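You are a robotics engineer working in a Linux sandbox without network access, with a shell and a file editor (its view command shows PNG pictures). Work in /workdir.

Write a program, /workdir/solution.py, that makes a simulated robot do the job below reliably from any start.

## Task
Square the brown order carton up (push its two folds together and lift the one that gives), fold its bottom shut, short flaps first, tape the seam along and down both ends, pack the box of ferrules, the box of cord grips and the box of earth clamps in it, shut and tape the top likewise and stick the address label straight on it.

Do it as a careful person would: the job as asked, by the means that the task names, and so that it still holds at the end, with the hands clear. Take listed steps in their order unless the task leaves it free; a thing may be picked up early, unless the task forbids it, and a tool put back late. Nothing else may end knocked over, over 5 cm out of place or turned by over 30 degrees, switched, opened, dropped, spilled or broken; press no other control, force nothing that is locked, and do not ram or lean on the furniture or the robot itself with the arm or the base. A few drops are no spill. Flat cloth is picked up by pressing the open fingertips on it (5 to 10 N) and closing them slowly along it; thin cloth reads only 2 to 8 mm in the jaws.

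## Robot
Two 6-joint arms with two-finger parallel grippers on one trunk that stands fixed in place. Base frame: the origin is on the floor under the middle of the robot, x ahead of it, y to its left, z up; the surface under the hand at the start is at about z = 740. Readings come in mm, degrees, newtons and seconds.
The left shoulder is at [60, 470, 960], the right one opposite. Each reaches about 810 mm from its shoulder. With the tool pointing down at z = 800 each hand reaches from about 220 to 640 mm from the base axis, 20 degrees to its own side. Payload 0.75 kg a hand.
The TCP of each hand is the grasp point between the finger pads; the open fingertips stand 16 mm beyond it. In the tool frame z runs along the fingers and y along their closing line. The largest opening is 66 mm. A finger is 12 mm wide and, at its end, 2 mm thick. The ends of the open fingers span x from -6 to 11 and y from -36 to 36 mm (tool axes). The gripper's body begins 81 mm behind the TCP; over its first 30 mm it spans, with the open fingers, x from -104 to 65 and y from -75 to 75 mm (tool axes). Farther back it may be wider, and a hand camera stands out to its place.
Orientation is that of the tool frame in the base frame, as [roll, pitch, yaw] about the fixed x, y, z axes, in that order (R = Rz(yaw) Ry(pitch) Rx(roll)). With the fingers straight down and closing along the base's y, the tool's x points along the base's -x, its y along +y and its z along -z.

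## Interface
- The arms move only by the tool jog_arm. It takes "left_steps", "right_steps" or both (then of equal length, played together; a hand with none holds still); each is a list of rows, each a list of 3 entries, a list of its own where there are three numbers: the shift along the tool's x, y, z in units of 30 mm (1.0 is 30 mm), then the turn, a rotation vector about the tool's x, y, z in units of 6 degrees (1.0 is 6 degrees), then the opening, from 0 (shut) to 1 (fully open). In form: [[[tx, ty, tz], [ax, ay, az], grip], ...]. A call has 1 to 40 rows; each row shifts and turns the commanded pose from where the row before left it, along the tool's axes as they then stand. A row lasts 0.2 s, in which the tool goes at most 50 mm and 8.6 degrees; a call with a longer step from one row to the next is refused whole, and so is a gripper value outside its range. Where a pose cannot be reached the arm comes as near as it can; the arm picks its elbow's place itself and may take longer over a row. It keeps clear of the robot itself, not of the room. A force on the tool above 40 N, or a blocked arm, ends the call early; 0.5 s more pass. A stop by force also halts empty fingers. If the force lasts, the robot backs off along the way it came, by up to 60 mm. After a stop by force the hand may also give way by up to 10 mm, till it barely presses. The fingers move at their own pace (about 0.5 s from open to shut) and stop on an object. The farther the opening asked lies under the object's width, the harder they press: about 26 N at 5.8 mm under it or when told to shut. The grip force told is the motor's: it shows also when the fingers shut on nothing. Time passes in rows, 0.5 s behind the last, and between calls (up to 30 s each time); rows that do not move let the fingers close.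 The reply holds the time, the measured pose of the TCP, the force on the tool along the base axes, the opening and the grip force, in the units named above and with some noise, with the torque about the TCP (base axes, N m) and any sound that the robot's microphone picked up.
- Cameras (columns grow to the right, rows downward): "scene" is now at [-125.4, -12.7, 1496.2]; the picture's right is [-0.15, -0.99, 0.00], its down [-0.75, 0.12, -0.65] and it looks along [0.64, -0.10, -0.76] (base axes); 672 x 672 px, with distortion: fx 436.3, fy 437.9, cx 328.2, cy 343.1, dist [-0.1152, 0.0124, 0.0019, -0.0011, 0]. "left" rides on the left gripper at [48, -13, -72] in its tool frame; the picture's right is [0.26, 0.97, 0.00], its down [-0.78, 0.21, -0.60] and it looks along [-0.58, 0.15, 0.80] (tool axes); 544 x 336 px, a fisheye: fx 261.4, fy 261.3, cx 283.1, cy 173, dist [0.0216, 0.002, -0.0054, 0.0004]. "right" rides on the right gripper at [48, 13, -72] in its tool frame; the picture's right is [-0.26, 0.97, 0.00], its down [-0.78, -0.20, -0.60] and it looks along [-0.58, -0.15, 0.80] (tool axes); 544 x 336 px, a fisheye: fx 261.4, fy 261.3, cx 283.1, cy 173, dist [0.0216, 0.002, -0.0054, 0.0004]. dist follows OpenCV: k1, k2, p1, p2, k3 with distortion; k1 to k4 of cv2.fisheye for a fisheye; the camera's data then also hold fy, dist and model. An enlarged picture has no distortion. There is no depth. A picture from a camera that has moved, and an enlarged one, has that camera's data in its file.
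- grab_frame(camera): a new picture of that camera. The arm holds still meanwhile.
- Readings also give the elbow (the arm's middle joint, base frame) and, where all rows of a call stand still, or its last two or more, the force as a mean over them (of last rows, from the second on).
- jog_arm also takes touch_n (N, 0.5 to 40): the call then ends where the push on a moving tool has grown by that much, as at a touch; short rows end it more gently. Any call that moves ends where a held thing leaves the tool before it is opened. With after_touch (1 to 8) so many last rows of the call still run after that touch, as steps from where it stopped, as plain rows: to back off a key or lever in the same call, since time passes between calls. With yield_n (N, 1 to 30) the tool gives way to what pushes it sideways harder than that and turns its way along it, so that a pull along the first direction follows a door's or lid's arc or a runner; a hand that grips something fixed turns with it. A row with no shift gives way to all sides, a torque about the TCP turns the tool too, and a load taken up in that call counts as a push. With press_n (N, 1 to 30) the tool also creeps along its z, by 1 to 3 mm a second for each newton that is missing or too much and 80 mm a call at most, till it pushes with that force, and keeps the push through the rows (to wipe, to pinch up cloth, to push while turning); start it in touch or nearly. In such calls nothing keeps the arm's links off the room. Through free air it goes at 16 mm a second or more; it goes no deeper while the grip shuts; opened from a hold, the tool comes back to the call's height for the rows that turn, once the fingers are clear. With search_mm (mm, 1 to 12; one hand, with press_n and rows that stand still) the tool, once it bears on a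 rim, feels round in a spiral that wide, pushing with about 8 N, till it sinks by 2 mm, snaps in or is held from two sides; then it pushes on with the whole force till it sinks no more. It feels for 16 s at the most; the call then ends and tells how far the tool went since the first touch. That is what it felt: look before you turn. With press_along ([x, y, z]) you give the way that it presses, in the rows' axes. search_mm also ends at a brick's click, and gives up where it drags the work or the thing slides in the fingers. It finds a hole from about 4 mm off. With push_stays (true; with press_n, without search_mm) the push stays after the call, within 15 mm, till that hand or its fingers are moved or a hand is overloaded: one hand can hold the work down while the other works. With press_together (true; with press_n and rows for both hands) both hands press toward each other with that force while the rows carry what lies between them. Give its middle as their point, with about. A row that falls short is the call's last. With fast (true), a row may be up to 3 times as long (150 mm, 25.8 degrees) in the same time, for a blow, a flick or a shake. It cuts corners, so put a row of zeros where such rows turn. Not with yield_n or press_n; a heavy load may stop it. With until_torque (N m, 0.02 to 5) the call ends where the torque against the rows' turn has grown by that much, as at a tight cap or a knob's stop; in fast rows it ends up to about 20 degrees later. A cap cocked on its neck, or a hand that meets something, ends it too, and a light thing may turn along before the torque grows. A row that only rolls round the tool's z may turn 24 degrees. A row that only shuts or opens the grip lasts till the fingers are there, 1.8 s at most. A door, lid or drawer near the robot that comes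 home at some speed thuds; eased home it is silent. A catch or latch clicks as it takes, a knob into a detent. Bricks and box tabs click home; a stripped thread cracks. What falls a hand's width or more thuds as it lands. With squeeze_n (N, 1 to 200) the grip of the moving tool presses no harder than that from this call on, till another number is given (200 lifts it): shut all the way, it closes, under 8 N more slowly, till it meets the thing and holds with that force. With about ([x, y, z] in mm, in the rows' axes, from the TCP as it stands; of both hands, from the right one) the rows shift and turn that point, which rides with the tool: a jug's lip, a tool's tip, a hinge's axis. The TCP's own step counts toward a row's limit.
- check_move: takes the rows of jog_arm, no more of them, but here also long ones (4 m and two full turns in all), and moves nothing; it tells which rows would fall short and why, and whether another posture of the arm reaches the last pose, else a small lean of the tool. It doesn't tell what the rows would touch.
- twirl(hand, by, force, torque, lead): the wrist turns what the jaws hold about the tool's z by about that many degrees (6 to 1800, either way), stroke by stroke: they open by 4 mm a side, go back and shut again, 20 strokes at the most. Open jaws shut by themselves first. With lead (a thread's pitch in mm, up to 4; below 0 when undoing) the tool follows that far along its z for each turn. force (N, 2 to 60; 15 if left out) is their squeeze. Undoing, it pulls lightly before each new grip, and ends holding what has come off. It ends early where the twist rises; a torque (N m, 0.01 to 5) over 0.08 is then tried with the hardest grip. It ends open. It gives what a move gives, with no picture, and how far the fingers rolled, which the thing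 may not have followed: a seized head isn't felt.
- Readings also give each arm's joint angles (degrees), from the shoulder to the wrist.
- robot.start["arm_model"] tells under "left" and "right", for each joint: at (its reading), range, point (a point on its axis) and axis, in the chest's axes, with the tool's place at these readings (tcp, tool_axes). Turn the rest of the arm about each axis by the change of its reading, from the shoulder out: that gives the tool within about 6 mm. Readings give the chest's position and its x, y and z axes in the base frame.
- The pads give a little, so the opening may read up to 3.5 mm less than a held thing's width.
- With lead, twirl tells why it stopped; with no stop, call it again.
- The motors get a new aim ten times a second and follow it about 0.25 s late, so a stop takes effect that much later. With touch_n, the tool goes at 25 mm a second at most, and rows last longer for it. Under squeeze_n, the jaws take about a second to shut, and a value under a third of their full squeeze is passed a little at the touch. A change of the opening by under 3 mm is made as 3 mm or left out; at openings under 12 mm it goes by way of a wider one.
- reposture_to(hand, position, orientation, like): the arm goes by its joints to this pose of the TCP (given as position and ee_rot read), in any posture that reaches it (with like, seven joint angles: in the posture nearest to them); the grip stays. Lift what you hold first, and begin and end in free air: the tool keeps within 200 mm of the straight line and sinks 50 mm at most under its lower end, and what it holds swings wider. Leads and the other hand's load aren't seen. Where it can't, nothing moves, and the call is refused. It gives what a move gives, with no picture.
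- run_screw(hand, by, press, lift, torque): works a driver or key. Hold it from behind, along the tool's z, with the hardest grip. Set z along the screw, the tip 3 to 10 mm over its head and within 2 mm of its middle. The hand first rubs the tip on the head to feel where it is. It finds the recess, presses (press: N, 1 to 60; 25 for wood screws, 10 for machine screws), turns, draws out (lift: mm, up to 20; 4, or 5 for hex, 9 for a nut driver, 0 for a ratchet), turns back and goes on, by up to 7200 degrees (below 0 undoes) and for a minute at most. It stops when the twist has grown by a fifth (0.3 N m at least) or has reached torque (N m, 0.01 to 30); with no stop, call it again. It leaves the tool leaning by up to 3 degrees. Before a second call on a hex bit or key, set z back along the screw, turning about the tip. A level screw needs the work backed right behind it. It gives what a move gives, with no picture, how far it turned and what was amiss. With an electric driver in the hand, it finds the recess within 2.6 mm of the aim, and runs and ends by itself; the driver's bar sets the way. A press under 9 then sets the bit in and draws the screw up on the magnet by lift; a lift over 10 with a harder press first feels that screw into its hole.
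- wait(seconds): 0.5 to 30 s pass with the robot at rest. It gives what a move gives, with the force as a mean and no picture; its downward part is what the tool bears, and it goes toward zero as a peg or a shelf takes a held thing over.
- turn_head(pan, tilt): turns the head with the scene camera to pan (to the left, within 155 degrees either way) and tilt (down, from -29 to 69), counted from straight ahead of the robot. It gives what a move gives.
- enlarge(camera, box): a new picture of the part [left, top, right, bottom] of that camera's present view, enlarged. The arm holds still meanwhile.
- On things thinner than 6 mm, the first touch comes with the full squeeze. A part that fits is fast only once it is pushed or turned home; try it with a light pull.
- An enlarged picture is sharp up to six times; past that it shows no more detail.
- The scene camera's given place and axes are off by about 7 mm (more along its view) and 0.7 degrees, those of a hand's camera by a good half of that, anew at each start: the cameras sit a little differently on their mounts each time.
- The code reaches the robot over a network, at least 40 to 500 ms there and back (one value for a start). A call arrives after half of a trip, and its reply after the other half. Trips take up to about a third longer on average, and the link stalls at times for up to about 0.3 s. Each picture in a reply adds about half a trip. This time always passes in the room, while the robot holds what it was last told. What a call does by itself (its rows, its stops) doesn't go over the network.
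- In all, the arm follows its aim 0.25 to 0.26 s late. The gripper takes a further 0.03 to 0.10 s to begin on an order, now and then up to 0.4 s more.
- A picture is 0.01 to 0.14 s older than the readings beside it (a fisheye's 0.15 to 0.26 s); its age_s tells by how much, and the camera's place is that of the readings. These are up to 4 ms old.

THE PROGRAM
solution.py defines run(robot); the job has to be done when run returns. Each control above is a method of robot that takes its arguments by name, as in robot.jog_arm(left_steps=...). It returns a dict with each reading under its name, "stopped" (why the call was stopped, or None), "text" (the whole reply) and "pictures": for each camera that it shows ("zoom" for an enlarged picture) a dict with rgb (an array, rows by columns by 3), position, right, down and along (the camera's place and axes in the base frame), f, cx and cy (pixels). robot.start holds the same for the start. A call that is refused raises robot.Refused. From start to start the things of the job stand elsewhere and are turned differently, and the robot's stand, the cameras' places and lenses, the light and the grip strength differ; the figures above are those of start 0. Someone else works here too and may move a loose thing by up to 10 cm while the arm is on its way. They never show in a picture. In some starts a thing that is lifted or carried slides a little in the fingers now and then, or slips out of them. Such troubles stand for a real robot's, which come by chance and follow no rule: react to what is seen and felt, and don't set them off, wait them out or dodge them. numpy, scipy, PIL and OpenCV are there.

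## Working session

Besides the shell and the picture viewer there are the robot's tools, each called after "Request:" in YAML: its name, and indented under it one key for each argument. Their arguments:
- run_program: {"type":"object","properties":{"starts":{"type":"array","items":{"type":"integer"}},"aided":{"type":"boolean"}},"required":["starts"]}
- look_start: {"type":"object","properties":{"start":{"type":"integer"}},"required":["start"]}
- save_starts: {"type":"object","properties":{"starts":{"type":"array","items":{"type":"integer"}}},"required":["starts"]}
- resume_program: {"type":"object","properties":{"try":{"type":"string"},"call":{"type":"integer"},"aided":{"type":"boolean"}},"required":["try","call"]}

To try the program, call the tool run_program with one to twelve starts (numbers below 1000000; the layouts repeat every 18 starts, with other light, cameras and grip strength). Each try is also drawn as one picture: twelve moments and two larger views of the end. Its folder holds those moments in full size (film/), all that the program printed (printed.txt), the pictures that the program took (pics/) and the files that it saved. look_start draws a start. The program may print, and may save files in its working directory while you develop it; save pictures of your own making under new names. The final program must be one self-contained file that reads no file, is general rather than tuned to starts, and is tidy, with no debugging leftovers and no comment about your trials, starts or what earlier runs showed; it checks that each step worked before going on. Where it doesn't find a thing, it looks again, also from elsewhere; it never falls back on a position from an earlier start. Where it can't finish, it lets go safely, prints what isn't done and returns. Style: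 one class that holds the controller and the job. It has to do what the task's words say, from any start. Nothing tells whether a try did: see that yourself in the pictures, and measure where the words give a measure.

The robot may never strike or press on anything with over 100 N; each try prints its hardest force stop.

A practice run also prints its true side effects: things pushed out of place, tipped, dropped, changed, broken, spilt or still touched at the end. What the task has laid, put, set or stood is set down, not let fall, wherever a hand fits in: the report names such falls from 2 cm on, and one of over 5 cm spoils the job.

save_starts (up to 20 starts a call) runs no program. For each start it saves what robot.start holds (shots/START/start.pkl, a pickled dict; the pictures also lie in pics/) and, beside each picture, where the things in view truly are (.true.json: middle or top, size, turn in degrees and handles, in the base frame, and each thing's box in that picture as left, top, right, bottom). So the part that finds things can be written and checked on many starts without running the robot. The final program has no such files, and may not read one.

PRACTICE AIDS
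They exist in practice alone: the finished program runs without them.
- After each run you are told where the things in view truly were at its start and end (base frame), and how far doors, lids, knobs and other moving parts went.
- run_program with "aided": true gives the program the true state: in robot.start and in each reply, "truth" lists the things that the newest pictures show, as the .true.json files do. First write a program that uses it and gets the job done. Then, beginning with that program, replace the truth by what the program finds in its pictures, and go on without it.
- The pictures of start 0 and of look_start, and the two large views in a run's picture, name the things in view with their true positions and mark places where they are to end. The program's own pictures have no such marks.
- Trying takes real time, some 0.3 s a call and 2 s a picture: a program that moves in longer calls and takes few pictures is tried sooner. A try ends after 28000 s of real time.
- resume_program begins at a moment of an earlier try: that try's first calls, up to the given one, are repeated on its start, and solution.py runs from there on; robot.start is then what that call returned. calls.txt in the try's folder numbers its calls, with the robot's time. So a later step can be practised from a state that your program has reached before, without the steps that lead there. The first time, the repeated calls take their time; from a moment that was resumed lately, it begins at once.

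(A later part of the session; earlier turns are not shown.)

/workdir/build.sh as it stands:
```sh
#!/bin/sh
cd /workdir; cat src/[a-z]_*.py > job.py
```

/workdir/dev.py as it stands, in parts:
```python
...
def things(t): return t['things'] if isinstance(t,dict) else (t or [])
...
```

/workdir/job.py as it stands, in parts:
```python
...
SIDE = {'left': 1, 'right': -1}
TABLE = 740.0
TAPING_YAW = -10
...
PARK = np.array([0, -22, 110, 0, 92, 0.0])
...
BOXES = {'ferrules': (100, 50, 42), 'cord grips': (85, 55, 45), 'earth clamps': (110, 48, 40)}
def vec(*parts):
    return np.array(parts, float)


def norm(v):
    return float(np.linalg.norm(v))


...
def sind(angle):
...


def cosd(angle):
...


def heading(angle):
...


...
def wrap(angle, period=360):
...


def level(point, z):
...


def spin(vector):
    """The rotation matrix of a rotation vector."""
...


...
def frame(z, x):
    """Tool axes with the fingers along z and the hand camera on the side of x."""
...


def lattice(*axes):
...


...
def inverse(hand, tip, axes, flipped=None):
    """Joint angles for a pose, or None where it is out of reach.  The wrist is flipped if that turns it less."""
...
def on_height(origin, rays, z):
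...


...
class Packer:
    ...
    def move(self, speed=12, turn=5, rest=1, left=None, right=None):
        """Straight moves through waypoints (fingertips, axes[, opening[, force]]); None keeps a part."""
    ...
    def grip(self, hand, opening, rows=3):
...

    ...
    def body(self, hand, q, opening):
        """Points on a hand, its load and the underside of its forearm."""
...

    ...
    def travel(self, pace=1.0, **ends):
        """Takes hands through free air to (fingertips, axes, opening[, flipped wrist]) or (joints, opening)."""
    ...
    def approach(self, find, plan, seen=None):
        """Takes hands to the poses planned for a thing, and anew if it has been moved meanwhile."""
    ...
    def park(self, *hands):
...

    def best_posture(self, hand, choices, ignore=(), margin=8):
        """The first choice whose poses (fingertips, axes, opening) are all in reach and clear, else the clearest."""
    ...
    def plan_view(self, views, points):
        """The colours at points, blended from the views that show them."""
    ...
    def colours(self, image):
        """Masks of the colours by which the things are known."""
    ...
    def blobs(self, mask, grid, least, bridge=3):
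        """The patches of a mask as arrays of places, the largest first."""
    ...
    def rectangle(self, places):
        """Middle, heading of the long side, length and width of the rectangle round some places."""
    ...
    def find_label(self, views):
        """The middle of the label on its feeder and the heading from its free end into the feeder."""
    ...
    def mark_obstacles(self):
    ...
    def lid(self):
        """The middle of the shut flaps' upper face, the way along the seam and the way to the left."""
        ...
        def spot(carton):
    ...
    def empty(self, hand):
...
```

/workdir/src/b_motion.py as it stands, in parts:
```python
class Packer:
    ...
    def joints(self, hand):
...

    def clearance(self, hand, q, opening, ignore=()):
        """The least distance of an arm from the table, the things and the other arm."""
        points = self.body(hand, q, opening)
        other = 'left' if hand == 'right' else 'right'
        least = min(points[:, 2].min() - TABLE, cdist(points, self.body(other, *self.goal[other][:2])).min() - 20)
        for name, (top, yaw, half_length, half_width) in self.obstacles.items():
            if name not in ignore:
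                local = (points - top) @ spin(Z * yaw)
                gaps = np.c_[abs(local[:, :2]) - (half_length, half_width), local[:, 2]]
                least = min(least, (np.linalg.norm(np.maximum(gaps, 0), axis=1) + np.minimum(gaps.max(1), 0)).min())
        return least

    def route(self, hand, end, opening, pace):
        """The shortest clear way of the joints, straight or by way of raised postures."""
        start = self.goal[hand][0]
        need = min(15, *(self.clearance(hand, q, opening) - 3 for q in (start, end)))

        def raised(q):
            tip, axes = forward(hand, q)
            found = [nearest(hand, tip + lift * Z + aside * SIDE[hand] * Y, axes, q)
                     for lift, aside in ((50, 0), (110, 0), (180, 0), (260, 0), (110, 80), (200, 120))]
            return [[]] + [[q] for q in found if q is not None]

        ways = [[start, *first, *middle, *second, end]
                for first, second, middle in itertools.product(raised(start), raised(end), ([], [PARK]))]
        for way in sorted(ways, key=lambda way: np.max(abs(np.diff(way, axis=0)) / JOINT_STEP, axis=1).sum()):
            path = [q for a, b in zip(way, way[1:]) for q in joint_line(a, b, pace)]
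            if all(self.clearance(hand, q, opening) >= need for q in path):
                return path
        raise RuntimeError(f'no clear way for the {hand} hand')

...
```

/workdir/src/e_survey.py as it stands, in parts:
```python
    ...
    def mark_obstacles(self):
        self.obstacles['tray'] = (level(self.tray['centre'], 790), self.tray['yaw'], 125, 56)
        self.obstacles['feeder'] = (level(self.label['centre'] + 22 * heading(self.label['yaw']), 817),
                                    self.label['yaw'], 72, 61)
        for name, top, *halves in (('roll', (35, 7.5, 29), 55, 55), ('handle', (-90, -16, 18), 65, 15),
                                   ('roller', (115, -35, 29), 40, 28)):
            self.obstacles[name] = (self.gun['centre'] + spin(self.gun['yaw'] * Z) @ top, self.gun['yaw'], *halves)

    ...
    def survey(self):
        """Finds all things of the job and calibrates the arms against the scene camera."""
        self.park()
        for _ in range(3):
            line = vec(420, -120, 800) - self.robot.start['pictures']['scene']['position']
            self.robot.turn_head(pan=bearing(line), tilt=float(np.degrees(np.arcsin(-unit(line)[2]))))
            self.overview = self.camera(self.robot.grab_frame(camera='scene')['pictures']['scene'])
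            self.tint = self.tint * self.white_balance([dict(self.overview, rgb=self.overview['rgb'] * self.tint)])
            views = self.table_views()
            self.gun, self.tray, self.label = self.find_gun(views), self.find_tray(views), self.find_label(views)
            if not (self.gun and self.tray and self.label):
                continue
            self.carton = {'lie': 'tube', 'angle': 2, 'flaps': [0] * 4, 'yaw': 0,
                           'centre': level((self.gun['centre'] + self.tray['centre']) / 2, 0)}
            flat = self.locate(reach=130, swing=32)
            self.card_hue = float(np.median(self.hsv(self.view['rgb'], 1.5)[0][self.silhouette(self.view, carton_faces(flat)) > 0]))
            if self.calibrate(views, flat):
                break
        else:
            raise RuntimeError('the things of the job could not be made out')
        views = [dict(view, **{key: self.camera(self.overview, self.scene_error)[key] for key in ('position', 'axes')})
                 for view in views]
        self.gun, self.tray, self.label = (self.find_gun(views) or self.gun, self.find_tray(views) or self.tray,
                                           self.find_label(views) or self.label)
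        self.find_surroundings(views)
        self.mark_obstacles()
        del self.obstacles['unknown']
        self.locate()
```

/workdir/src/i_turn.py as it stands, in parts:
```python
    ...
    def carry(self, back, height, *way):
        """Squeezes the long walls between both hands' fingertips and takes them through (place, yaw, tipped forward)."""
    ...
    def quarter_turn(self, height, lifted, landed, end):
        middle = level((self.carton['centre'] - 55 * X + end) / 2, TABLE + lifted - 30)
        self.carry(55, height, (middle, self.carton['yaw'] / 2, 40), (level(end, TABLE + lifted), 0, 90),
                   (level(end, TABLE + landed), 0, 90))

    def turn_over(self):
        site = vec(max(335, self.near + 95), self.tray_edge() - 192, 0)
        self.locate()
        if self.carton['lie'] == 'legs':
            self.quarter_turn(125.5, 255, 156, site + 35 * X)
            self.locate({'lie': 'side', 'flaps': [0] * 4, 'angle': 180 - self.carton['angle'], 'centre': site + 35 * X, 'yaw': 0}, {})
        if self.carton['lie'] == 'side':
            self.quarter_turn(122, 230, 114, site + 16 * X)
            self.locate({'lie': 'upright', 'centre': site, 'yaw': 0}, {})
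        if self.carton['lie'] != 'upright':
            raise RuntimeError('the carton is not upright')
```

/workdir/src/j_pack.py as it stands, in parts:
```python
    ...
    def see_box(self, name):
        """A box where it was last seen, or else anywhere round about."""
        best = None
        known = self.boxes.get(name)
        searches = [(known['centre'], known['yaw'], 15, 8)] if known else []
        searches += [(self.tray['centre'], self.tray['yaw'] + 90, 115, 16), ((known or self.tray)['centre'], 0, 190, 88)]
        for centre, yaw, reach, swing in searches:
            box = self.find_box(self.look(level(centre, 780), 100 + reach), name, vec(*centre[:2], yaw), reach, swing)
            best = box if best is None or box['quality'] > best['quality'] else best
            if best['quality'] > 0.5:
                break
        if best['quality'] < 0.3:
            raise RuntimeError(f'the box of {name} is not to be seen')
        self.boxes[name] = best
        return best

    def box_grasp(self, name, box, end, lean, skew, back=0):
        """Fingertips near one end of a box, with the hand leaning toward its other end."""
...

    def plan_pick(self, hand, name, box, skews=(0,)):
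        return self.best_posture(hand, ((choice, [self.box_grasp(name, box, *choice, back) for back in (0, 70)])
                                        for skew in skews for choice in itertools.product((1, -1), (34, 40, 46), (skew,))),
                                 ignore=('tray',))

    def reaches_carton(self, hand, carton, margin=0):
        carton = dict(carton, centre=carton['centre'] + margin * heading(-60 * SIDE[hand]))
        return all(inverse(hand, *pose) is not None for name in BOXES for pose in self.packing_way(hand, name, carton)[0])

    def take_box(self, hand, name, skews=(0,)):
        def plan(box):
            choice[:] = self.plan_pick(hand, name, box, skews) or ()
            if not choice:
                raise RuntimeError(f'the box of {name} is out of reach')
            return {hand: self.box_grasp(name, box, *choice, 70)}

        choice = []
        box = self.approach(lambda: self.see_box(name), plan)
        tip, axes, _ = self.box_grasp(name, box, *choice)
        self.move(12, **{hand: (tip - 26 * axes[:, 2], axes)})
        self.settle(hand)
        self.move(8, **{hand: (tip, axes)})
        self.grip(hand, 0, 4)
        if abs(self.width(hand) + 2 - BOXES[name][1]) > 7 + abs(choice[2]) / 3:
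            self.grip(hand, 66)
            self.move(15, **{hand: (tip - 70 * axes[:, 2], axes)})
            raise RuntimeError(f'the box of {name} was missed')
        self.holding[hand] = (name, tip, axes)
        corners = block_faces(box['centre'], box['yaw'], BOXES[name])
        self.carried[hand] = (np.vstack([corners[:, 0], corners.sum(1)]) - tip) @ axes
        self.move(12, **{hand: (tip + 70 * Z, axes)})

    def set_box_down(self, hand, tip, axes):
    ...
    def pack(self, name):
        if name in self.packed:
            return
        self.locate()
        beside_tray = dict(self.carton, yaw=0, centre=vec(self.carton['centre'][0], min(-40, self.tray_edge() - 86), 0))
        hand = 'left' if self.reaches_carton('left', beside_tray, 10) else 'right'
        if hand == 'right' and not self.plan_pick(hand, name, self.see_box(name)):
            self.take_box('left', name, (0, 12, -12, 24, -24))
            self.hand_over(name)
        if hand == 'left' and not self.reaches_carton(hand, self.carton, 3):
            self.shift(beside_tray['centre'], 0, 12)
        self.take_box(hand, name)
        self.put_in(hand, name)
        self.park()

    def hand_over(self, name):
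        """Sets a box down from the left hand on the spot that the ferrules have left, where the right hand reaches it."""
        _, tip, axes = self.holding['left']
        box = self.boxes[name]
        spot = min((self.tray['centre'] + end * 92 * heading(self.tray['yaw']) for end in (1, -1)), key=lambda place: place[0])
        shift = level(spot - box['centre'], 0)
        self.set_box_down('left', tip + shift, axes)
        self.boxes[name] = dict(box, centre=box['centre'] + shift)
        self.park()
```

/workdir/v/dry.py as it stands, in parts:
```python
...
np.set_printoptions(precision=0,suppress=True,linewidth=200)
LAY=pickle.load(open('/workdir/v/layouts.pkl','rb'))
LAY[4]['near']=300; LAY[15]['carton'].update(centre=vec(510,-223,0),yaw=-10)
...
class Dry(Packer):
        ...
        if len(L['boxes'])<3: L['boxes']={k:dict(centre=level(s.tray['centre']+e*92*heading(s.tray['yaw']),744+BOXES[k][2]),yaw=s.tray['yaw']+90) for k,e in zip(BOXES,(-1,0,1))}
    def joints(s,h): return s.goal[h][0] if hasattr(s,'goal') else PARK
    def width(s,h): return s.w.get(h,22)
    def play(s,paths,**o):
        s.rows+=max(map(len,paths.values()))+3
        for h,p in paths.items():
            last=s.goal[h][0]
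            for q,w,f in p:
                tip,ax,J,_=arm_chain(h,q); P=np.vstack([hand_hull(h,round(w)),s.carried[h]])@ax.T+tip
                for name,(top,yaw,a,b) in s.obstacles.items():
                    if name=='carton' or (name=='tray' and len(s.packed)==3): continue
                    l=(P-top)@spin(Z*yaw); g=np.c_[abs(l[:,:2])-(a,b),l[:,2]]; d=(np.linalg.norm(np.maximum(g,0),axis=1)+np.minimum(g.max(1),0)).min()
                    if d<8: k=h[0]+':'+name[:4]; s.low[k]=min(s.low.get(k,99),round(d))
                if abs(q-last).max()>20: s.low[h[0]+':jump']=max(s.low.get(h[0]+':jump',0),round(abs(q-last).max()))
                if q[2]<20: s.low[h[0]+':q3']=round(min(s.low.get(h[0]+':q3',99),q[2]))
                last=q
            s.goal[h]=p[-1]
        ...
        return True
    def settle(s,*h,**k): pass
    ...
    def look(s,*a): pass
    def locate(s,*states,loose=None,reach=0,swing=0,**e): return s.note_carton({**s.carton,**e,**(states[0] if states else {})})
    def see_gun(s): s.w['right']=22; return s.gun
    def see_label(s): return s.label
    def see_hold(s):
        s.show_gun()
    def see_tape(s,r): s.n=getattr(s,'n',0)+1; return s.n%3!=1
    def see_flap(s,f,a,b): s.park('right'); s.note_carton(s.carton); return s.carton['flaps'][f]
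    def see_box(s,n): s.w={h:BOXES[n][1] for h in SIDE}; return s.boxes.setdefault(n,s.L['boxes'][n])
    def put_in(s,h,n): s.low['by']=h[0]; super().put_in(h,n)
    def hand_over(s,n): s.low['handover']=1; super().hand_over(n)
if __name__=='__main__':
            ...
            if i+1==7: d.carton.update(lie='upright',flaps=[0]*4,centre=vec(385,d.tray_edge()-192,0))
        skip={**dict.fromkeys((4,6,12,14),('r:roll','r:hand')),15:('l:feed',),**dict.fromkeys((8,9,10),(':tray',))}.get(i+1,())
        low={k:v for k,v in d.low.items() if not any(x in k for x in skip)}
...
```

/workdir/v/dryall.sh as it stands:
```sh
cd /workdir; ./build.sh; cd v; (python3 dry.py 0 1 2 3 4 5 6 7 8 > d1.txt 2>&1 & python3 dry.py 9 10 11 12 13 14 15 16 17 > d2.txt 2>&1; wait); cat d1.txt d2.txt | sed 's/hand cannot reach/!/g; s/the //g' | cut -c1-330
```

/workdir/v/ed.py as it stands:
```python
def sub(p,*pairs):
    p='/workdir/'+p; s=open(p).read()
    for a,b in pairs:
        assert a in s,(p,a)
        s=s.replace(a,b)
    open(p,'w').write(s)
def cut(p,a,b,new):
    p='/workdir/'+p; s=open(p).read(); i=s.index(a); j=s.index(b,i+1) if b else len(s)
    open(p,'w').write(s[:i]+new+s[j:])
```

```bash
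cd /workdir; cat > src/k_label.py <<'E'

    # ------------------------------------------------------------------ the label

    def see_label(self):
        for radius in (150, 280):
            label = self.find_label([self.look(self.label['centre'], radius)])
            if label:
                self.label = label
                self.mark_obstacles()
                return label
        raise RuntimeError('the label is not to be seen')

    def see_over_lid(self, up):
        """The label where it is on the lid or at a height above it, or None."""
        top, _, _ = self.lid()
        grid = top + up * Z + lattice(np.arange(-110, 110), np.arange(-90, 110), (0,)).reshape(220, 200, 3)
        white = self.colours(self.plan_view([self.look(top, 170)], grid))['white']
        for patch in self.blobs(white, grid, 2500, bridge=7):
            middle, yaw, length, width = self.rectangle(patch)
            if 70 < length < 115 and 50 < width < 80:
                return {'centre': middle, 'yaw': yaw}
        return None

    def label_grasp(self, label, turn, tilt, back=0, up=0):
        """The left fingertips on the near left corner of a label, one above it and one below."""
        along = heading(label['yaw'] + turn)
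        tip = label['centre'] - 36 * heading(label['yaw']) + 16 * heading(label['yaw'] + 90) - back * along + up * Z
        return tip, frame(cosd(tilt) * along - sind(tilt) * Z, np.cross(Z, along))

    def take_label(self, spot):
        """Peels the label off its feeder, and returns how the hand is turned against it."""
        def clear(label, turn, tilt, ways, ignore):
            return self.best_posture('left', [(turn, [(*self.label_grasp(label, turn, tilt, *way), 24) for way in ways])], ignore)

        def plan(label):
            grasp[:] = next(((turn, tilt) for tilt in (25, 32, 18) for turn in (-35, -45, -25, -55, -65)
                             if clear(label, turn, tilt, ((0, 0), (50, 10)), ('feeder',))
                             and clear(spot, turn, 14, ((0, 7), (0, 80), (45, 12)), ('carton',))), ())
            if not grasp:
                raise RuntimeError('the label is out of reach')
            return {'left': (*self.label_grasp(label, *grasp, 50, 10), 24)}

        grasp = []
        label = self.approach(self.see_label, plan)
        tip, axes = self.label_grasp(label, *grasp)
        self.move(8, left=(tip, axes))
        self.grip('left', 0, 4)
        self.holding['left'] = ('label', tip, axes)
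        self.move(10, left=[(tip + up * Z - back * heading(label['yaw']), axes) for back, up in ((10, 15), (60, 60), (70, 130))])
        self.carried['left'] = (lattice((-14, 86), (-48, 16), (0, -45)) @ spin(label['yaw'] * Z).T) @ axes
        return grasp[0]

    def dab_pose(self, spot, along, across, up):
        """The right hand's open fingertips over a label, 56 apart along it."""
        left = heading(spot['yaw'] + 90)
        return (spot['centre'] + along * heading(spot['yaw']) + across * left + up * Z,
                frame(-cosd(15) * Z + sind(15) * left, -left), 54)

    def lay_label(self, spot):
        """Lays the label down with the left hand, and pins it with the right one while the left lets go."""
        turn = self.take_label(spot)
        self.travel(left=(*self.label_grasp(spot, turn, 14, up=80), 0))
        self.move(6, rest=2, left=self.label_grasp(spot, turn, 14, up=55))
        self.settle('left')
        if not self.see_over_lid(48):
            self.empty('left')
            raise RuntimeError('the label was missed')
        self.move(5, rest=2, left=self.label_grasp(spot, turn, 14, up=7))
        self.travel(right=(*self.dab_pose(spot, 26, -6, 50)[:2], 30))
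        self.settle('right')
        self.move(8, right=self.dab_pose(spot, 26, -6, 9)[:2])
        self.move(3, rest=2, right=(*self.dab_pose(spot, 26, -6, 1)[:2], 30, -4 * Z))
        self.grip('left', 12)
        self.empty('left')
        self.move(6, left=[self.label_grasp(spot, turn, 14, back, up) for back, up in ((45, 10), (60, 60))])
        self.move(8, right=self.dab_pose(spot, 26, -6, 50)[:2])
        self.park()

    def stick_label(self):
        self.locate()
        top, _, left = self.lid()
        label = self.see_over_lid(0)
        if not label:
            self.lay_label({'centre': top + 33 * left, 'yaw': self.carton['yaw']})
            label = self.see_over_lid(0)
        if not label:
            raise RuntimeError('the label is not on the carton')
        self.travel(right=self.dab_pose(label, 13, 0, 45))
        self.settle('right')
        for along, across in itertools.product((13, -13), (0, -21, 21)):
            over = self.dab_pose(label, along, across, 12)
            self.move(8, right=over)
            self.move(4, rest=2, right=(*self.dab_pose(label, along, across, 1), -4.5 * Z))
            self.move(6, rest=0, right=over)
        self.move(12, right=self.dab_pose(label, -13, 21, 60))
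        self.park()
        self.locate()
        label = self.see_over_lid(0)
        if not label or abs(wrap(label['yaw'] - self.carton['yaw'], 180)) > 8:
            raise RuntimeError('the label is not straight on the carton')
E
python3 - <<'E'
import sys; sys.path.insert(0,'/workdir/v')
from ed import *
sub('v/dry.py',("    def see_label(s): return s.label\n","""    def see_label(s):
        if norm(s.goal['left'][0]-PARK)>1:
            e=s.overview['position']; P=s.body('left',*s.goal['left'][:2]); P=on_height(e,P-e,815); L=(P-s.label['centre'])@spin(Z*s.label['yaw'])
            s.low['hide']=round(np.max(abs(L[:,:2])-(50,32),axis=1).min())
        return s.label
    def take_label(s,spot): r=super().take_label(spot); s.low['turn']=r; s.low['tilt']=round(np.degrees(np.arcsin(-s.holding['left'][2][2,2]))); s.got=1; return r
    def see_over_lid(s,up): return hasattr(s,'got') and dict(centre=s.lid()[0]+33*s.lid()[2],yaw=s.carton['yaw'])
"""))
E
time sh v/dryall.sh | grep -v '^(\|^None'
```

```text
0 1134s/6 1:l:tray=1 4:r:jump=20 6:r:jump=20 7:l:tray=4 8:by=r 9:by=r 10:by=r 12:r:jump=20 13:l:plat=5 14:r:jump=20 15:hide=14,turn=-35,tilt=25
1 1028s/5 1:l:tray=1 7:l:tray=3 8:by=l 9:by=l 10:by=l 13:l:plat=5 15:hide=23,turn=-35,tilt=25
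2 1057s/5 1:l:tray=1 7:l:tray=3 8:by=l 9:by=l 10:by=l 13:l:plat=5 15:hide=16,turn=-35,tilt=25
3 1021s/5 1:l:tray=1 4:r:jump=25 6:r:jump=25 7:l:tray=3 8:by=l 9:by=l 10:by=l 12:r:jump=25 13:l:plat=5 14:r:jump=25 15:hide=14,turn=-35,tilt=25
4 1139s/5 1:l:tray=-2 7:l:tray=3 8:by=r 9:by=r 10:handover=1,by=r 13:l:plat=6 15:hide=10,turn=-35,tilt=25
5 1032s/5 1:l:tray=7 7:l:tray=7 8:by=l 9:by=l 10:by=l 13:l:plat=5 15:hide=17,turn=-35,tilt=25
6 1031s/5 1:l:tray=1 7:l:tray=7 8:handover=1,by=r 9:by=r 10:by=r 13:l:plat=5 15:hide=16,turn=-35,tilt=25
7 1026s/5 1:l:tray=1 4:r:jump=21 6:r:jump=21 7:l:tray=3 8:by=r 9:by=r 10:handover=1,by=r 12:r:jump=21 13:l:plat=5 14:r:jump=21 15:hide=13,turn=-35,tilt=25
8 1041s/5 1:l:tray=7 7:l:tray=6 8:by=l 9:by=l 10:by=l 13:l:plat=5 15:hide=18,turn=-35,tilt=25
9 1054s/5 1:l:tray=5 7:l:tray=3 8:by=l 9:by=l 10:by=l 13:l:plat=5 15:hide=15,turn=-35,tilt=25
10 1056s/5 1:l:tray=1 4:r:jump=24 6:r:jump=24 7:l:tray=3 8:by=r 9:by=r 10:handover=1,by=r 12:r:jump=24 13:l:plat=5 14:r:jump=24 15:hide=10,l:clot=7,turn=-25,tilt=25,l:plat=2
11 1026s/4 1:l:tray=1 4:r:jump=20 6:r:jump=20 7:l:tray=3 8:by=l 9:by=l 10:by=l 12:r:jump=20 13:l:plat=5 14:r:jump=20 15:hide=20,turn=-35,tilt=25
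12 1031s/5 1:l:tray=1 7:l:tray=3 8:by=r 9:by=r 10:handover=1,by=r 13:l:plat=5 15:hide=5,turn=-35,tilt=25
13 713s/3 1:l:tray=-7,r:roll=-1 4:r:plat=-1 6:r:plat=-1 [7 FAIL carry:1351 right ! [ 370. -361.  995.]] 8:by=r 9:by=r 10:by=r [11 FAIL carry:1346 left ! [ 403. -187.  855.]] [12 FAIL carry:1346 left ! [ 403. -187.  855.]] [13 FAIL swivel:1382 left ! [ 447. -212.  836.]] 13:l:plat=5 15:hide=13,l:clot=5,turn=-35,tilt=25
14 1041s/5 1:l:tray=3 4:r:jump=23 6:r:jump=23 8:by=l 9:by=l 10:by=l 12:r:jump=23 13:l:plat=5 14:r:jump=23 15:hide=25,turn=-45,tilt=25
15 944s/5 1:l:tray=3 8:by=r [9 FAIL set_box_down:1494 left ! [349.  37. 842.]] 9:handover=1 [10 FAIL set_box_down:1498 left ! [376.  35. 826.]] 10:handover=1 11:l:tray=6 13:l:tray=6,l:plat=5 [15 FAIL plan:1581 label is out of reach]
16 1138s/6 1:l:tray=1 7:l:tray=3 8:by=r 9:by=r 10:by=r 13:l:plat=5 15:hide=7,turn=-35,tilt=25
17 1029s/5 1:l:tray=1 7:l:tray=3 8:by=l 9:by=l 10:by=l 13:l:plat=5 15:hide=16,turn=-35,tilt=25
real	0m45.307s
user	1m26.718s
sys	0m0.135s
```

```bash
cd /workdir/v; python3 - <<'E'
from dry import *
for n in range(18):
    L=LAY[n]
    print(n,'carton',L['carton']['centre'][:2],round(L['carton']['yaw']),'tray',L['tray']['centre'][:2],round(L['tray']['yaw']),'gun',L['gun']['centre'][:2],round(L['gun']['yaw']),'label',L['label']['centre'][:2],round(L['label']['yaw']),'near',L['near'],'far',L['far'],'cloth',L['obstacles'].get('cloth',[None])[0], {k[:4]:tuple(int(x) for x in v['centre'][:2]) for k,v in L['boxes'].items()})
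E
cd ..; python3 mont.py /tmp/m.png 2 672 shots/13/pics/000_scene.png shots/15/pics/000_scene.png shots/6/pics/000_scene.png shots/4/pics/000_scene.png
```

```text
0 carton [ 404. -246.] -3 tray [388.  19.] 1 gun [ 492. -540.] 4 label [476. 187.] -3 near 220.0 far 592.0 cloth [582. 408. 855.] {'ferr': (296, 17), 'cord': (388, 19), 'eart': (480, 20)}
1 carton [ 432. -120.] -3 tray [441. 165.] 0 gun [ 463. -379.] 14 label [519. 340.] -16 near 254.0 far 778.0 cloth [658. 562. 855.] {'ferr': (349, 165), 'cord': (441, 165), 'eart': (533, 165)}
2 carton [ 458. -170.] 0 tray [442. 125.] 0 gun [ 474. -464.] 14 label [511. 276.] 0 near 254.0 far 778.0 cloth [646. 512. 855.] {'ferr': (350, 125), 'cord': (442, 125), 'eart': (534, 126)}
3 carton [ 403. -168.] 15 tray [391. 115.] 0 gun [ 501. -451.] 4 label [470. 266.] 3 near 216.0 far 778.0 cloth [590. 514. 855.] {'ferr': (299, 115), 'cord': (391, 115), 'eart': (483, 115)}
4 carton [ 540. -265.] 0 tray [491.  15.] 0 gun [ 589. -545.] 4 label [609. 164.] 4 near 300 far 666.0 cloth [696. 414. 855.] {'ferr': (399, 15), 'cord': (491, 15), 'eart': (583, 15)}
5 carton [ 449. -119.] -20 tray [470. 170.] -1 gun [ 453. -432.] 2 label [459. 330.] 0 near 214.0 far 778.0 cloth [596. 556. 855.] {'ferr': (562, 168), 'cord': (470, 170), 'eart': (378, 173)}
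6 carton [ 426. -169.] -1 tray [432.  98.] 4 gun [ 416. -480.] 8 label [454. 275.] -1 near 220.0 far 620.0 cloth [596. 506. 855.] {'ferr': (524, 105), 'cord': (432, 98), 'eart': (340, 91)}
7 carton [ 410. -227.] 0 tray [391.  65.] 0 gun [ 429. -520.] 1 label [477. 228.] 3 near 222.0 far 638.0 cloth [590. 468. 855.] {'ferr': (299, 65), 'cord': (391, 65), 'eart': (483, 65)}
8 carton [ 477. -116.] -5 tray [441. 173.] 4 gun [ 479. -443.] 0 label [542. 338.] 0 near 236.0 far 778.0 cloth [656. 564. 855.] {'ferr': (349, 167), 'cord': (441, 173), 'eart': (533, 178)}
9 carton [ 416. -168.] 2 tray [391. 115.] 0 gun [ 493. -483.] 14 label [495. 262.] -1 near 236.0 far 778.0 cloth [594. 500. 855.] {'ferr': (299, 115), 'cord': (391, 115), 'eart': (483, 115)}
10 carton [ 472. -250.] 0 tray [451.  41.] 0 gun [ 494. -541.] 0 label [509. 208.] -7 near 214.0 far 652.0 cloth [582. 460. 855.] {'ferr': (359, 42), 'cord': (451, 41), 'eart': (543, 40)}
11 carton [357. -68.] -20 tray [391. 215.] 0 gun [ 427. -371.] 5 label [508. 385.] -3 near 224.0 far 778.0 cloth None {'ferr': (299, 215), 'cord': (391, 215), 'eart': (483, 215)}
12 carton [ 467. -210.] 11 tray [438.  64.] 0 gun [ 474. -495.] 7 label [511. 224.] 31 near 236.0 far 680.0 cloth [638. 446. 855.] {'ferr': (346, 65), 'cord': (438, 64), 'eart': (530, 64)}
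13 carton [ 366. -306.] -21 tray [377. -23.] -1 gun [ 363. -601.] 11 label [437. 147.] -6 near 228.0 far 598.0 cloth [534. 372. 855.] {'ferr': (285, -22), 'cord': (377, -23), 'eart': (469, -24)}
14 carton [ 423. -120.] 10 tray [394. 177.] -3 gun [ 474. -396.] 2 label [466. 345.] -10 near 238.0 far 778.0 cloth [620. 574. 855.] {'ferr': (302, 181), 'cord': (394, 177), 'eart': (485, 172)}
15 carton [ 510. -223.] -10 tray [367. 127.] 88 gun [ 444. -517.] 8 label [555. 250.] -11 near 240.0 far 778.0 cloth [636. 454. 855.] {'ferr': (364, 35), 'cord': (367, 127), 'eart': (371, 218)}
16 carton [ 385. -260.] -8 tray [391.  15.] 0 gun [ 429. -509.] 11 label [464. 170.] 15 near 226.0 far 630.0 cloth [602. 416. 855.] {'ferr': (299, 15), 'cord': (391, 15), 'eart': (483, 15)}
17 carton [ 475. -109.] 1 tray [432. 184.] 0 gun [ 459. -379.] 12 label [536. 334.] 3 near 258.0 far 640.0 cloth [672. 562. 855.] {'ferr': (340, 184), 'cord': (432, 184), 'eart': (524, 184)}
```

View /tmp/m.png

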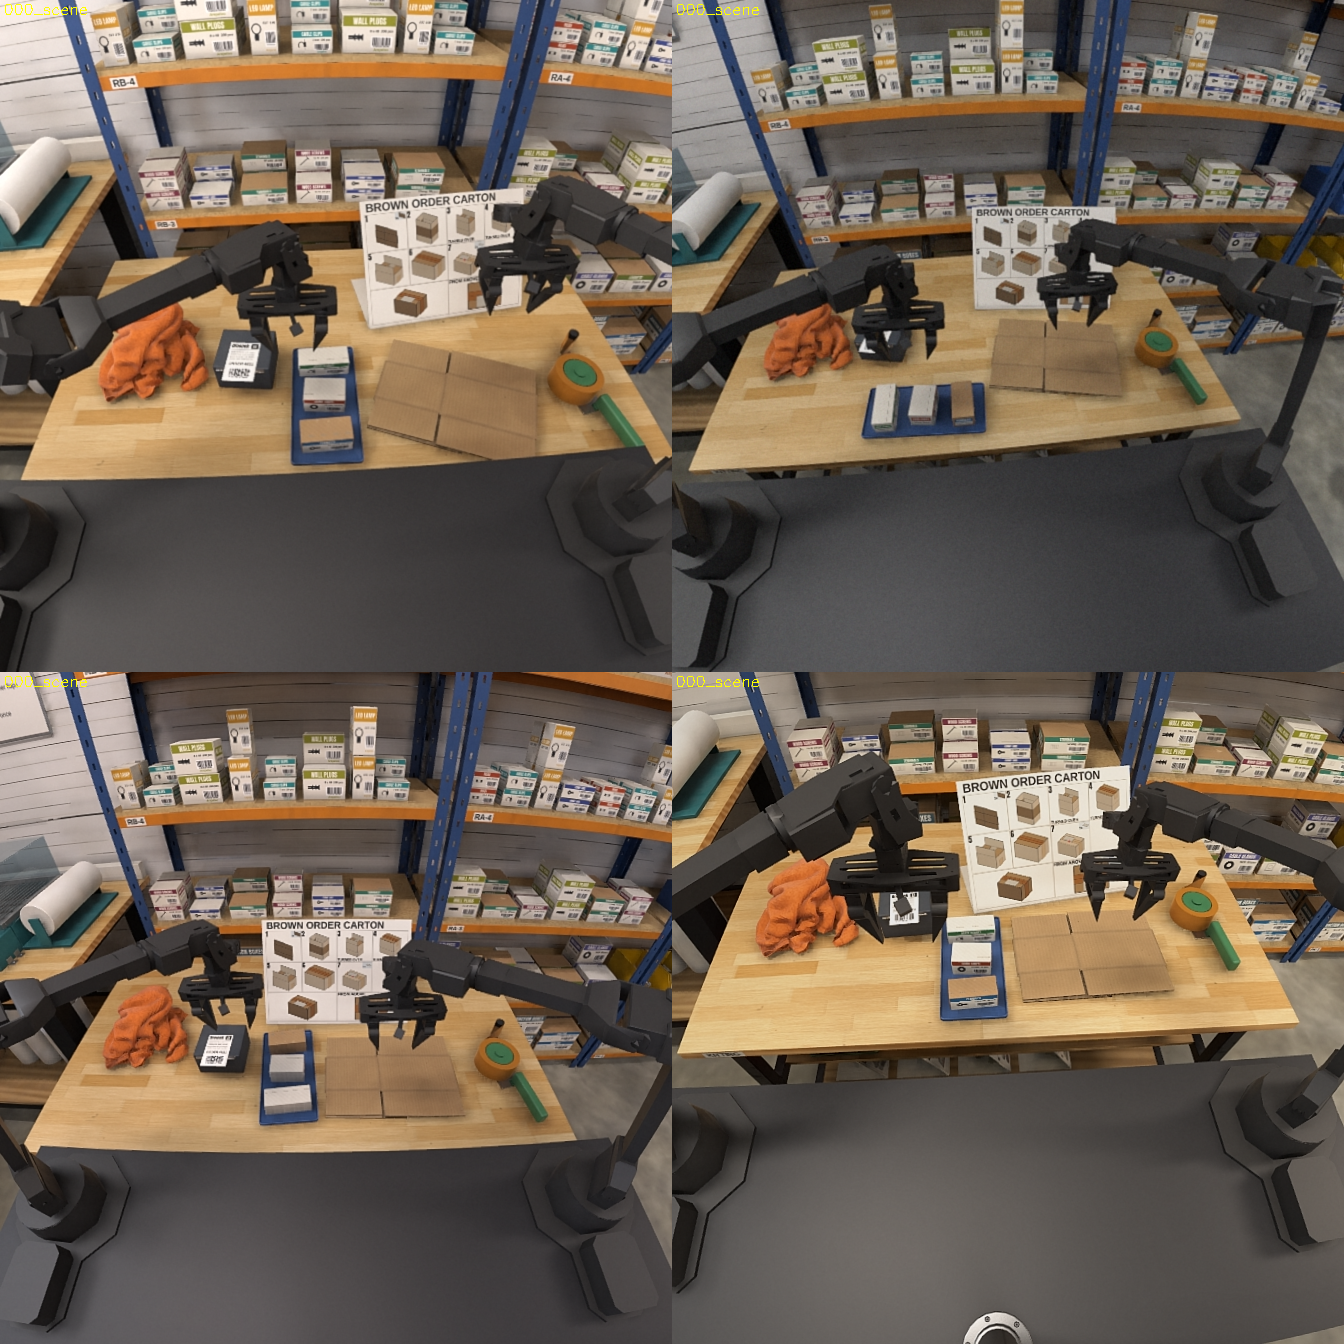

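```bash
cd /workdir; python3 - <<'E'
import sys; sys.path.insert(0,'/workdir/v')
from ed import *
cut('src/b_motion.py','    def clearance(','    def route(','''    def gap(self, points, ignore=()):
        """The least distance of some points from the things."""
        least = np.inf
        for name, (top, yaw, half_length, half_width) in self.obstacles.items():
            if name not in ignore:
                local = (points - top) @ spin(Z * yaw)
                gaps = np.c_[abs(local[:, :2]) - (half_length, half_width), local[:, 2]]
                least = min(least, (np.linalg.norm(np.maximum(gaps, 0), axis=1) + np.minimum(gaps.max(1), 0)).min())
        return least

    def clearance(self, hand, q, opening, ignore=()):
        """The least distance of an arm from the table, the things and the other arm."""
        points = self.body(hand, q, opening)
        other = 'left' if hand == 'right' else 'right'
        return min(points[:, 2].min() - TABLE, self.gap(points, ignore),
                   cdist(points, self.body(other, *self.goal[other][:2])).min() - 20)

''')
sub('src/e_survey.py',
("(level(self.tray['centre'], 790), self.tray['yaw'], 125, 56)","(level(self.tray['centre'], 751), self.tray['yaw'], 145, 70)"),
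("""        del self.obstacles['unknown']
""","""        for name in BOXES:
            self.see_box(name)
        self.obstacles.pop('unknown', None)
"""))
sub('src/j_pack.py',
("""        self.boxes[name] = best
        return best
""","""        return self.note_box(name, best)

    def note_box(self, name, box):
        self.boxes[name] = box
        self.obstacles[name] = (box['centre'], box['yaw'], BOXES[name][0] / 2, BOXES[name][1] / 2)
        return box
"""),
("ignore=('tray',))","ignore=(name,))"),
("""        self.holding[hand] = (name, tip, axes)
""","""        self.holding[hand] = (name, tip, axes)
        del self.obstacles[name]
"""))
cut('src/j_pack.py','    def hand_over(',None,'''    def hand_over(self, name):
        """Sets a box down from the left hand on a free spot of the table or the tray where the right hand reaches it."""
        _, tip, axes = self.holding['left']
        box, size = self.boxes[name], BOXES[name]
        footprint = lattice(np.linspace(-0.5, 0.5, 7), (-0.5, 0, 0.5), (-1,)) * size
        spots = lattice(np.arange(self.near + 70, 560, 12), np.arange(-150, 151, 12), (TABLE + size[2],))
        for spot, turn in itertools.product(sorted(spots, key=lambda spot: norm(spot[:2] - (self.near + 120, 0))),
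                                            (0, 15, -15, 30, -30, 45, -45, 60, -60, 90, -90)):
            base = spot + footprint @ spin(Z * (box['yaw'] + turn)).T
            on_tray = np.all(abs((base - self.tray['centre']) @ spin(Z * self.tray['yaw']))[:, :2] < (132, 58))
            if self.gap(base, ('tray',) * int(on_tray)) < 14:
                continue
            moved = dict(box, centre=spot + 4 * on_tray * Z, yaw=box['yaw'] + turn)
            pose = moved['centre'] + spin(Z * turn) @ (tip - box['centre']), spin(Z * turn) @ axes
            poses = [(pose[0] + shift, pose[1], 66) for shift in (25 * Z, 70 * Z - 10 * Y, -70 * pose[1][:, 2])]
            if self.best_posture('left', [(pose, poses)]) and self.plan_pick('right', name, moved, spare=12):
                self.set_box_down('left', *pose)
                self.note_box(name, moved)
                self.park()
                return
        raise RuntimeError(f'there is no room to hand the box of {name} over')
''')
cut('src/j_pack.py','    def plan_pick(','    def reaches_carton(','''    def plan_pick(self, hand, name, box, skews=(0,), spare=0):
        """How a hand can take a box, even if that were somewhat farther off, or None."""
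        box = dict(box, centre=box['centre'] + spare * heading(-55 * SIDE[hand]))
        return self.best_posture(hand, ((choice, [self.box_grasp(name, box, *choice, back) for back in (0, 70)])
                                        for skew in skews for choice in itertools.product((1, -1), (34, 40, 46), (skew,))),
                                 ignore=(name,))

''')
sub('src/j_pack.py',("not self.plan_pick(hand, name, self.see_box(name)):","not self.plan_pick(hand, name, self.see_box(name), spare=5):"))
sub('src/i_turn.py',
("""        middle = level((self.carton['centre'] - 55 * X + end) / 2, TABLE + lifted - 30)
        self.carry(55, height, (middle, self.carton['yaw'] / 2, 40), (level(end, TABLE + lifted), 0, 90),
                   (level(end, TABLE + landed), 0, 90))""",
"""        middle = level((self.carton['centre'] - 55 * heading(TAPING_YAW) + end) / 2, TABLE + lifted - 30)
        self.carry(55, height, (middle, (self.carton['yaw'] + TAPING_YAW) / 2, 40), (level(end, TABLE + lifted), TAPING_YAW, 90),
                   (level(end, TABLE + landed), TAPING_YAW, 90))"""),
("""        self.locate()
        if self.carton['lie'] == 'legs':
            self.quarter_turn(125.5, 255, 156, site + 35 * X)
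            self.locate({'lie': 'side', 'flaps': [0] * 4, 'angle': 180 - self.carton['angle'], 'centre': site + 35 * X, 'yaw': 0}, {})
""","""        ahead = heading(TAPING_YAW)
        self.locate()
        if self.carton['lie'] == 'legs':
            self.quarter_turn(125.5, 255, 156, site + 35 * ahead)
            self.locate({'lie': 'side', 'flaps': [0] * 4, 'angle': 180 - self.carton['angle'], 'centre': site + 35 * ahead,
                         'yaw': TAPING_YAW}, {})
"""),
("site + 16 * X)","site + 16 * ahead)"),("'centre': site, 'yaw': 0}, {})","'centre': site, 'yaw': TAPING_YAW}, {})"))
sub('v/dry.py',("return s.boxes.setdefault(n,s.L['boxes'][n])","return s.note_box(n,s.boxes.get(n) or s.L['boxes'][n])"),
("    def joints(s,h)","        for k in BOXES: s.note_box(k,L['boxes'][k])\n    def joints(s,h)"),
("if name=='carton' or (name=='tray' and len(s.packed)==3): continue","if name=='carton' or name==getattr(s,'taking',0): continue"),
("    def hand_over(s,n): s.low['handover']=1; super().hand_over(n)","    def take_box(s,h,n,*a): s.taking=n; super().take_box(h,n,*a)\n    def hand_over(s,n): t=time.time(); super().hand_over(n); s.low['over']=(*[int(x) for x in s.boxes[n]['centre']],round(s.boxes[n]['yaw']),round(time.time()-t,1))"),
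(",**dict.fromkeys((8,9,10),(':tray',))",""),
("if d<8:","if d<6:"),("if abs(q-last).max()>20:","if abs(q-last).max()>26:"))
E
time sh v/dryall.sh | grep -v '^(\|^None' | sed 's/,turn=-35,tilt=25//; s/[0-9]*:by=/ /g; s/13:l:plat=5//'
```

```text
0 1133s/6 8:r:tray=5,by=r 9:r:tray=4,by=r 10:r:tray=5,by=r  15:hide=14
1 1028s/5 1:l:ferr=5 8:l:tray=5,by=l 9:l:tray=4,by=l 10:l:tray=5,by=l  15:hide=23
2 1057s/5 8:l:tray=5,by=l 9:l:tray=4,by=l 10:l:tray=5,by=l  15:hide=16
3 1020s/5 1:l:ferr=6 8:l:tray=5,by=l 9:l:tray=4,by=l 10:l:tray=5,by=l  15:hide=14
4 756s/4 1:l:ferr=3 [7 FAIL carry:1358 left ! [ 442. -183.  995.]] 8:r:tray=5,by=r 9:r:tray=4,by=r 10:l:tray=-7,over=(418, 6, 784, 2, 0.1),r:tray=5,by=r [11 FAIL carry:1357 left ! [ 398. -177.  845.]] [12 FAIL carry:1357 left ! [ 398. -177.  845.]]  15:hide=17,turn=-45,tilt=25
5 1033s/6 8:l:tray=5,by=l 9:l:tray=4,by=l 10:l:tray=5,by=l  15:hide=17
6 1039s/7 1:l:eart=6 8:l:tray=5,over=(422, -42, 782, -38, 0.9),by=r 9:r:tray=4,by=r 10:r:tray=5,by=r  15:hide=16
7 1031s/6 1:l:ferr=6 8:r:tray=5,by=r 9:r:tray=4,by=r 10:l:tray=-7,over=(340, 42, 784, 2, 0.2),r:tray=5,by=r  15:hide=13
8 1041s/6 8:l:tray=5,by=l 9:l:tray=4,by=l 10:l:tray=5,by=l  15:hide=18
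9 1054s/5 8:l:tray=5,by=l 9:l:tray=4,by=l 10:l:tray=5,by=l  15:hide=15
10 1054s/6 8:r:tray=5,by=r 9:r:tray=4,by=r 10:l:tray=-7,over=(344, 42, 784, -89, 0.2),r:tray=5,by=r  15:hide=10,turn=-25,tilt=25,l:plat=2
11 1026s/5 8:l:tray=5,by=l 9:l:tray=4,by=l 10:l:tray=5,by=l  15:hide=20
12 1036s/5 8:r:tray=5,by=r 9:r:tray=4,by=r 10:l:tray=-7,over=(366, 42, 784, 2, 0.2),r:tray=5,by=r  15:hide=5
13 713s/4 1:l:ferr=-3,r:roll=-1 4:r:plat=-1 6:r:plat=-1 [7 FAIL carry:1358 left ! [ 382. -224.  896.]] 8:r:tray=5,by=r 9:r:tray=4,by=r 10:r:tray=5,by=r [11 FAIL carry:1353 left ! [ 403. -187.  855.]] [12 FAIL carry:1353 left ! [ 403. -187.  855.]] [13 FAIL swivel:1389 left ! [ 447. -212.  836.]]  15:hide=13,l:clot=5,t
14 1041s/6 8:l:tray=5,by=l 9:l:tray=4,by=l 10:l:tray=5,by=l  15:hide=25,turn=-45,tilt=25
15 1035s/8 8:r:tray=5,by=r 9:l:tray=4,over=(478, -6, 785, 84, 1.8),by=r 10:l:tray=-7,over=(358, 54, 784, 90, 0.3),r:tray=5,by=r  [15 FAIL plan:1609 label is out of reach]
16 1137s/6 8:r:tray=5,by=r 9:r:tray=4,by=r 10:r:tray=5,by=r  15:hide=7
17 1029s/5 1:l:ferr=6 8:l:tray=5,by=l 9:l:tray=4,by=l 10:l:tray=5,by=l  15:hide=16
real	0m51.282s
user	1m40.317s
sys	0m0.130s
```

```bash
cd /workdir/v; cat > e1.py <<'E'
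from dry import *
def poses(spot,yaw,tipped,gap,lean=0):
    left, axle = heading(yaw + 90), heading(yaw + 94)
    return {hand: (spot + side * (73.5 + gap) * left, spin((tipped + 5) * axle) @ frame(-side * cosd(lean) * axle - sind(lean) * Z, -Z)) for hand, side in SIDE.items()}
def ok(site,yaw):
    a=heading(yaw); bad=set()
    for end,l,d,h in((site+35*a,255,156,125),(site+16*a,230,114,122)):
        for P in (poses(level(end,740+l),yaw,90,-1.5),poses(level(end,740+d),yaw,90,-1.5),poses(level(end,800+d),yaw,81,35),poses(level(site-20*a,740+122),yaw,0,-1.5),poses(level(site-20*a,740+132),yaw,0,30)):
            for hand,p in P.items():
                q=inverse(hand,*p,True)
                if q is None: bad.add(hand[0])
                elif q[2]<18 or q[4]<-99: bad.add(hand[0].upper())
    return ''.join(sorted(bad)) or '.'
for x in(315,335,355,375,395):
    print('x',x)
    for y in range(-210,-311,-20): print('  ',y,*['%3s'%ok(vec(x,y,0),yaw) for yaw in range(-12,7,2)])
E
python3 e1.py; V=1 python3 dry.py 13 | cut -c1-150 | head -40
```

```text
x 315
   -210   .   .   .   .   .   .   .   .   R   R
   -230   .   .   .   .   .   .   R   R   R  Rr
   -250   .   .   .   .   R   R   R  Rr  Rr  Rr
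   -270   l   .   R   R   R  Rr  Rr  Rr  Rr  Rr
   -290  Rl  Rl  Rl Rlr  Rr  Rr  Rr  Rr  Rr  Rr
   -310  Rl Rlr Rlr Rlr Rlr  lr Rlr  Rr  Rr  Rr
x 335
   -210   .   .   .   .   .   .   .   .   R   R
   -230   .   .   .   .   .   .   R   R   R  Rr
   -250   l   .   .   .   R   R   R  Rr  Rr  Rr
   -270   l   l  Rl   R   R  Rr  Rr  Rr  Rr  Rr
   -290  Rl  Rl  Rl Rlr Rlr Rlr   r  Rr  Rr  Rr
   -310  Rl Rlr Rlr Rlr  lr Rlr Rlr Rlr Rlr Rlr
x 355
   -210   .   .   .   .   .   .   .   R   R   R
   -230   .   .   .   .   .   .   R   R  Rr  Rr
   -250   l   l   .   .   R   R   R  Rr  Rr  Rr
   -270   l   l  Rl  Rl  Rl  Rr  Rr  Rr  Rr  Rr
   -290  Rl  Rl  Rl Rlr Rlr Rlr Rlr Rlr  Rr  Rr
   -310  Rl Rlr Rlr Rlr Rlr Rlr Rlr Rlr Rlr Rlr
x 375
   -210   .   .   .   .   .   .   .   R   R   R
   -230   l   l   .   .   .   .   R   R  Rr  Rr
   -250   l   l   l   l   R   R   R  Rr  Rr  Rr
   -270   l   l  Rl  Rl  Rl Rlr Rlr  Rr  Rr  Rr
   -290  Rl  Rl  Rl Rlr Rlr Rlr Rlr Rlr Rlr Rlr
   -310  Rl Rlr Rlr Rlr Rlr Rlr Rlr Rlr Rlr Rlr
x 395
   -210   l   l   .   .   .   .   .   R   R   R
   -230   l   l   l   l   .   R   R   R  Rr  Rr
   -250   l   l   l   l  Rl  Rl  Rr  Rr  Rr  Rr
   -270   l   l  Rl  Rl  Rl Rlr Rlr Rlr Rlr  Rr
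   -290  Rl  Rl  Rl Rlr Rlr Rlr Rlr Rlr Rlr Rlr
   -310  Rl Rlr Rlr Rlr Rlr Rlr Rlr Rlr Rlr  lr
    approach 514 r 9 [ 366. -306.  815.] [ 28.  14. 120.   0.  47.  49.]
    drag_blank 962 r 11 [ 366. -306.  749.] [ 28.  24. 121.   0.  35.  49.]
    drag_blank 963 r 22 [ 333. -313.  830.] [ 30.   7. 126.   0.  47.  30.]
    approach 514 l 23 [ 335. -128.  800.] [ 72.  55.  56. -30.  46. 149.]
    approach 514 r 11 [ 333. -467.  812.] [-11.   6. 135.  21.  44. -27.]
    push_folds 997 l 6 [ 335. -128.  748.] [ 72.  60.  56. -33.  42. 152.]
    push_folds 997 r 6 [ 333. -467.  757.] [-11.  16. 136.  27.  33. -35.]
    feel 43 l 2 [ 335. -128.  740.] [ 72.  61.  55. -33.  41. 153.]
    feel 43 r 2 [ 333. -467.  749.] [-11.  18. 136.  29.  32. -36.]
    push_folds 1000 l 5 [ 335. -133.  738.] [ 72.  63.  53. -33.  42. 152.]
    push_folds 1000 r 5 [ 333. -461.  757.] [-10.  16. 137.  28.  33. -34.]
    push_folds 1002 l 5 [ 335. -137.  738.] [ 72.  64.  50. -32.  44. 151.]
    push_folds 1002 r 5 [ 333. -451.  757.] [ -8.  16. 137.  29.  33. -32.]
    push_folds 1008 l 5 [ 335. -137.  738.] [ 72.  64.  50. -32.  44. 151.]
    push_folds 1008 r 5 [ 333. -449.  757.] [ -7.  16. 137.  29.  32. -32.]
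    push_folds 1008 l 7 [ 335. -137.  738.] [ 72.  64.  50. -32.  44. 151.]
    push_folds 1008 r 7 [ 333. -446.  781.] [ -7.  11. 137.  25.  37. -28.]
    push_folds 1008 l 4 [ 335. -137.  738.] [ 72.  64.  50. -32.  44. 151.]
    push_folds 1008 r 4 [ 333. -446.  781.] [ -7.  11. 137.  25.  37. -28.]
    push_folds 1008 l 6 [ 335. -137.  738.] [ 72.  64.  50. -32.  44. 151.]
    push_folds 1008 r 6 [ 333. -440.  800.] [ -5.   7. 136.  23.  40. -24.]
    push_folds 1008 l 7 [ 335. -137.  738.] [ 72.  64.  50. -32.  44. 151.]
    push_folds 1008 r 7 [ 333. -430.  822.] [ -3.   3. 135.  22.  44. -19.]
    push_folds 1008 l 10 [ 335. -137.  738.] [ 72.  64.  50. -32.  44. 151.]
    push_folds 1008 r 10 [ 333. -408.  851.] [  1.  -1. 134.  20.  49. -12.]
    push_folds 1008 l 10 [ 335. -137.  738.] [ 72.  64.  50. -32.  44. 151.]
    push_folds 1008 r 10 [ 333. -379.  875.] [  5.  -4. 132.  23.  53.  -9.]
    push_folds 1008 l 10 [ 335. -137.  738.] [ 72.  64.  50. -32.  44. 151.]
    push_folds 1008 r 10 [ 333. -342.  887.] [ 15.  -5. 128.  17.  54.   6.]
    push_folds 1010 l 7 [ 335. -123.  742.] [ 72.  60.  58. -34.  41. 154.]
    push_folds 1010 r 7 [ 333. -318.  890.] [ 21.  -3. 126.  14.  54.  13.]
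    push_folds 1012 l 13 [335. -70. 910.] [ 70.  34.  72. -28.  49. 144.]
    park 524 l 22 [ 301.  470. 1055.] [  0. -22. 110.   0.  92.   0.]
    push_folds 1014 r 27 [ 333. -199.  832.] [ 45.  17. 110.   0.  53.  45.]
    push_folds 1017 r 30 [ 333. -359.  951.] [ 22.  -9. 118.   0.  71.  22.]
    park 524 r 6 [ 301. -470. 1055.] [  0. -22. 110.   0.  92.   0.]
13 713s/4 1:l:ferr=-3,r:roll=-1 4:r:plat=-1 6:r:plat=-1 [7 FAIL carry:1358 the left hand cannot reach [ 382. -224.  896.]] 8:r:tray=5,by=r 9:r:tray=4,
```

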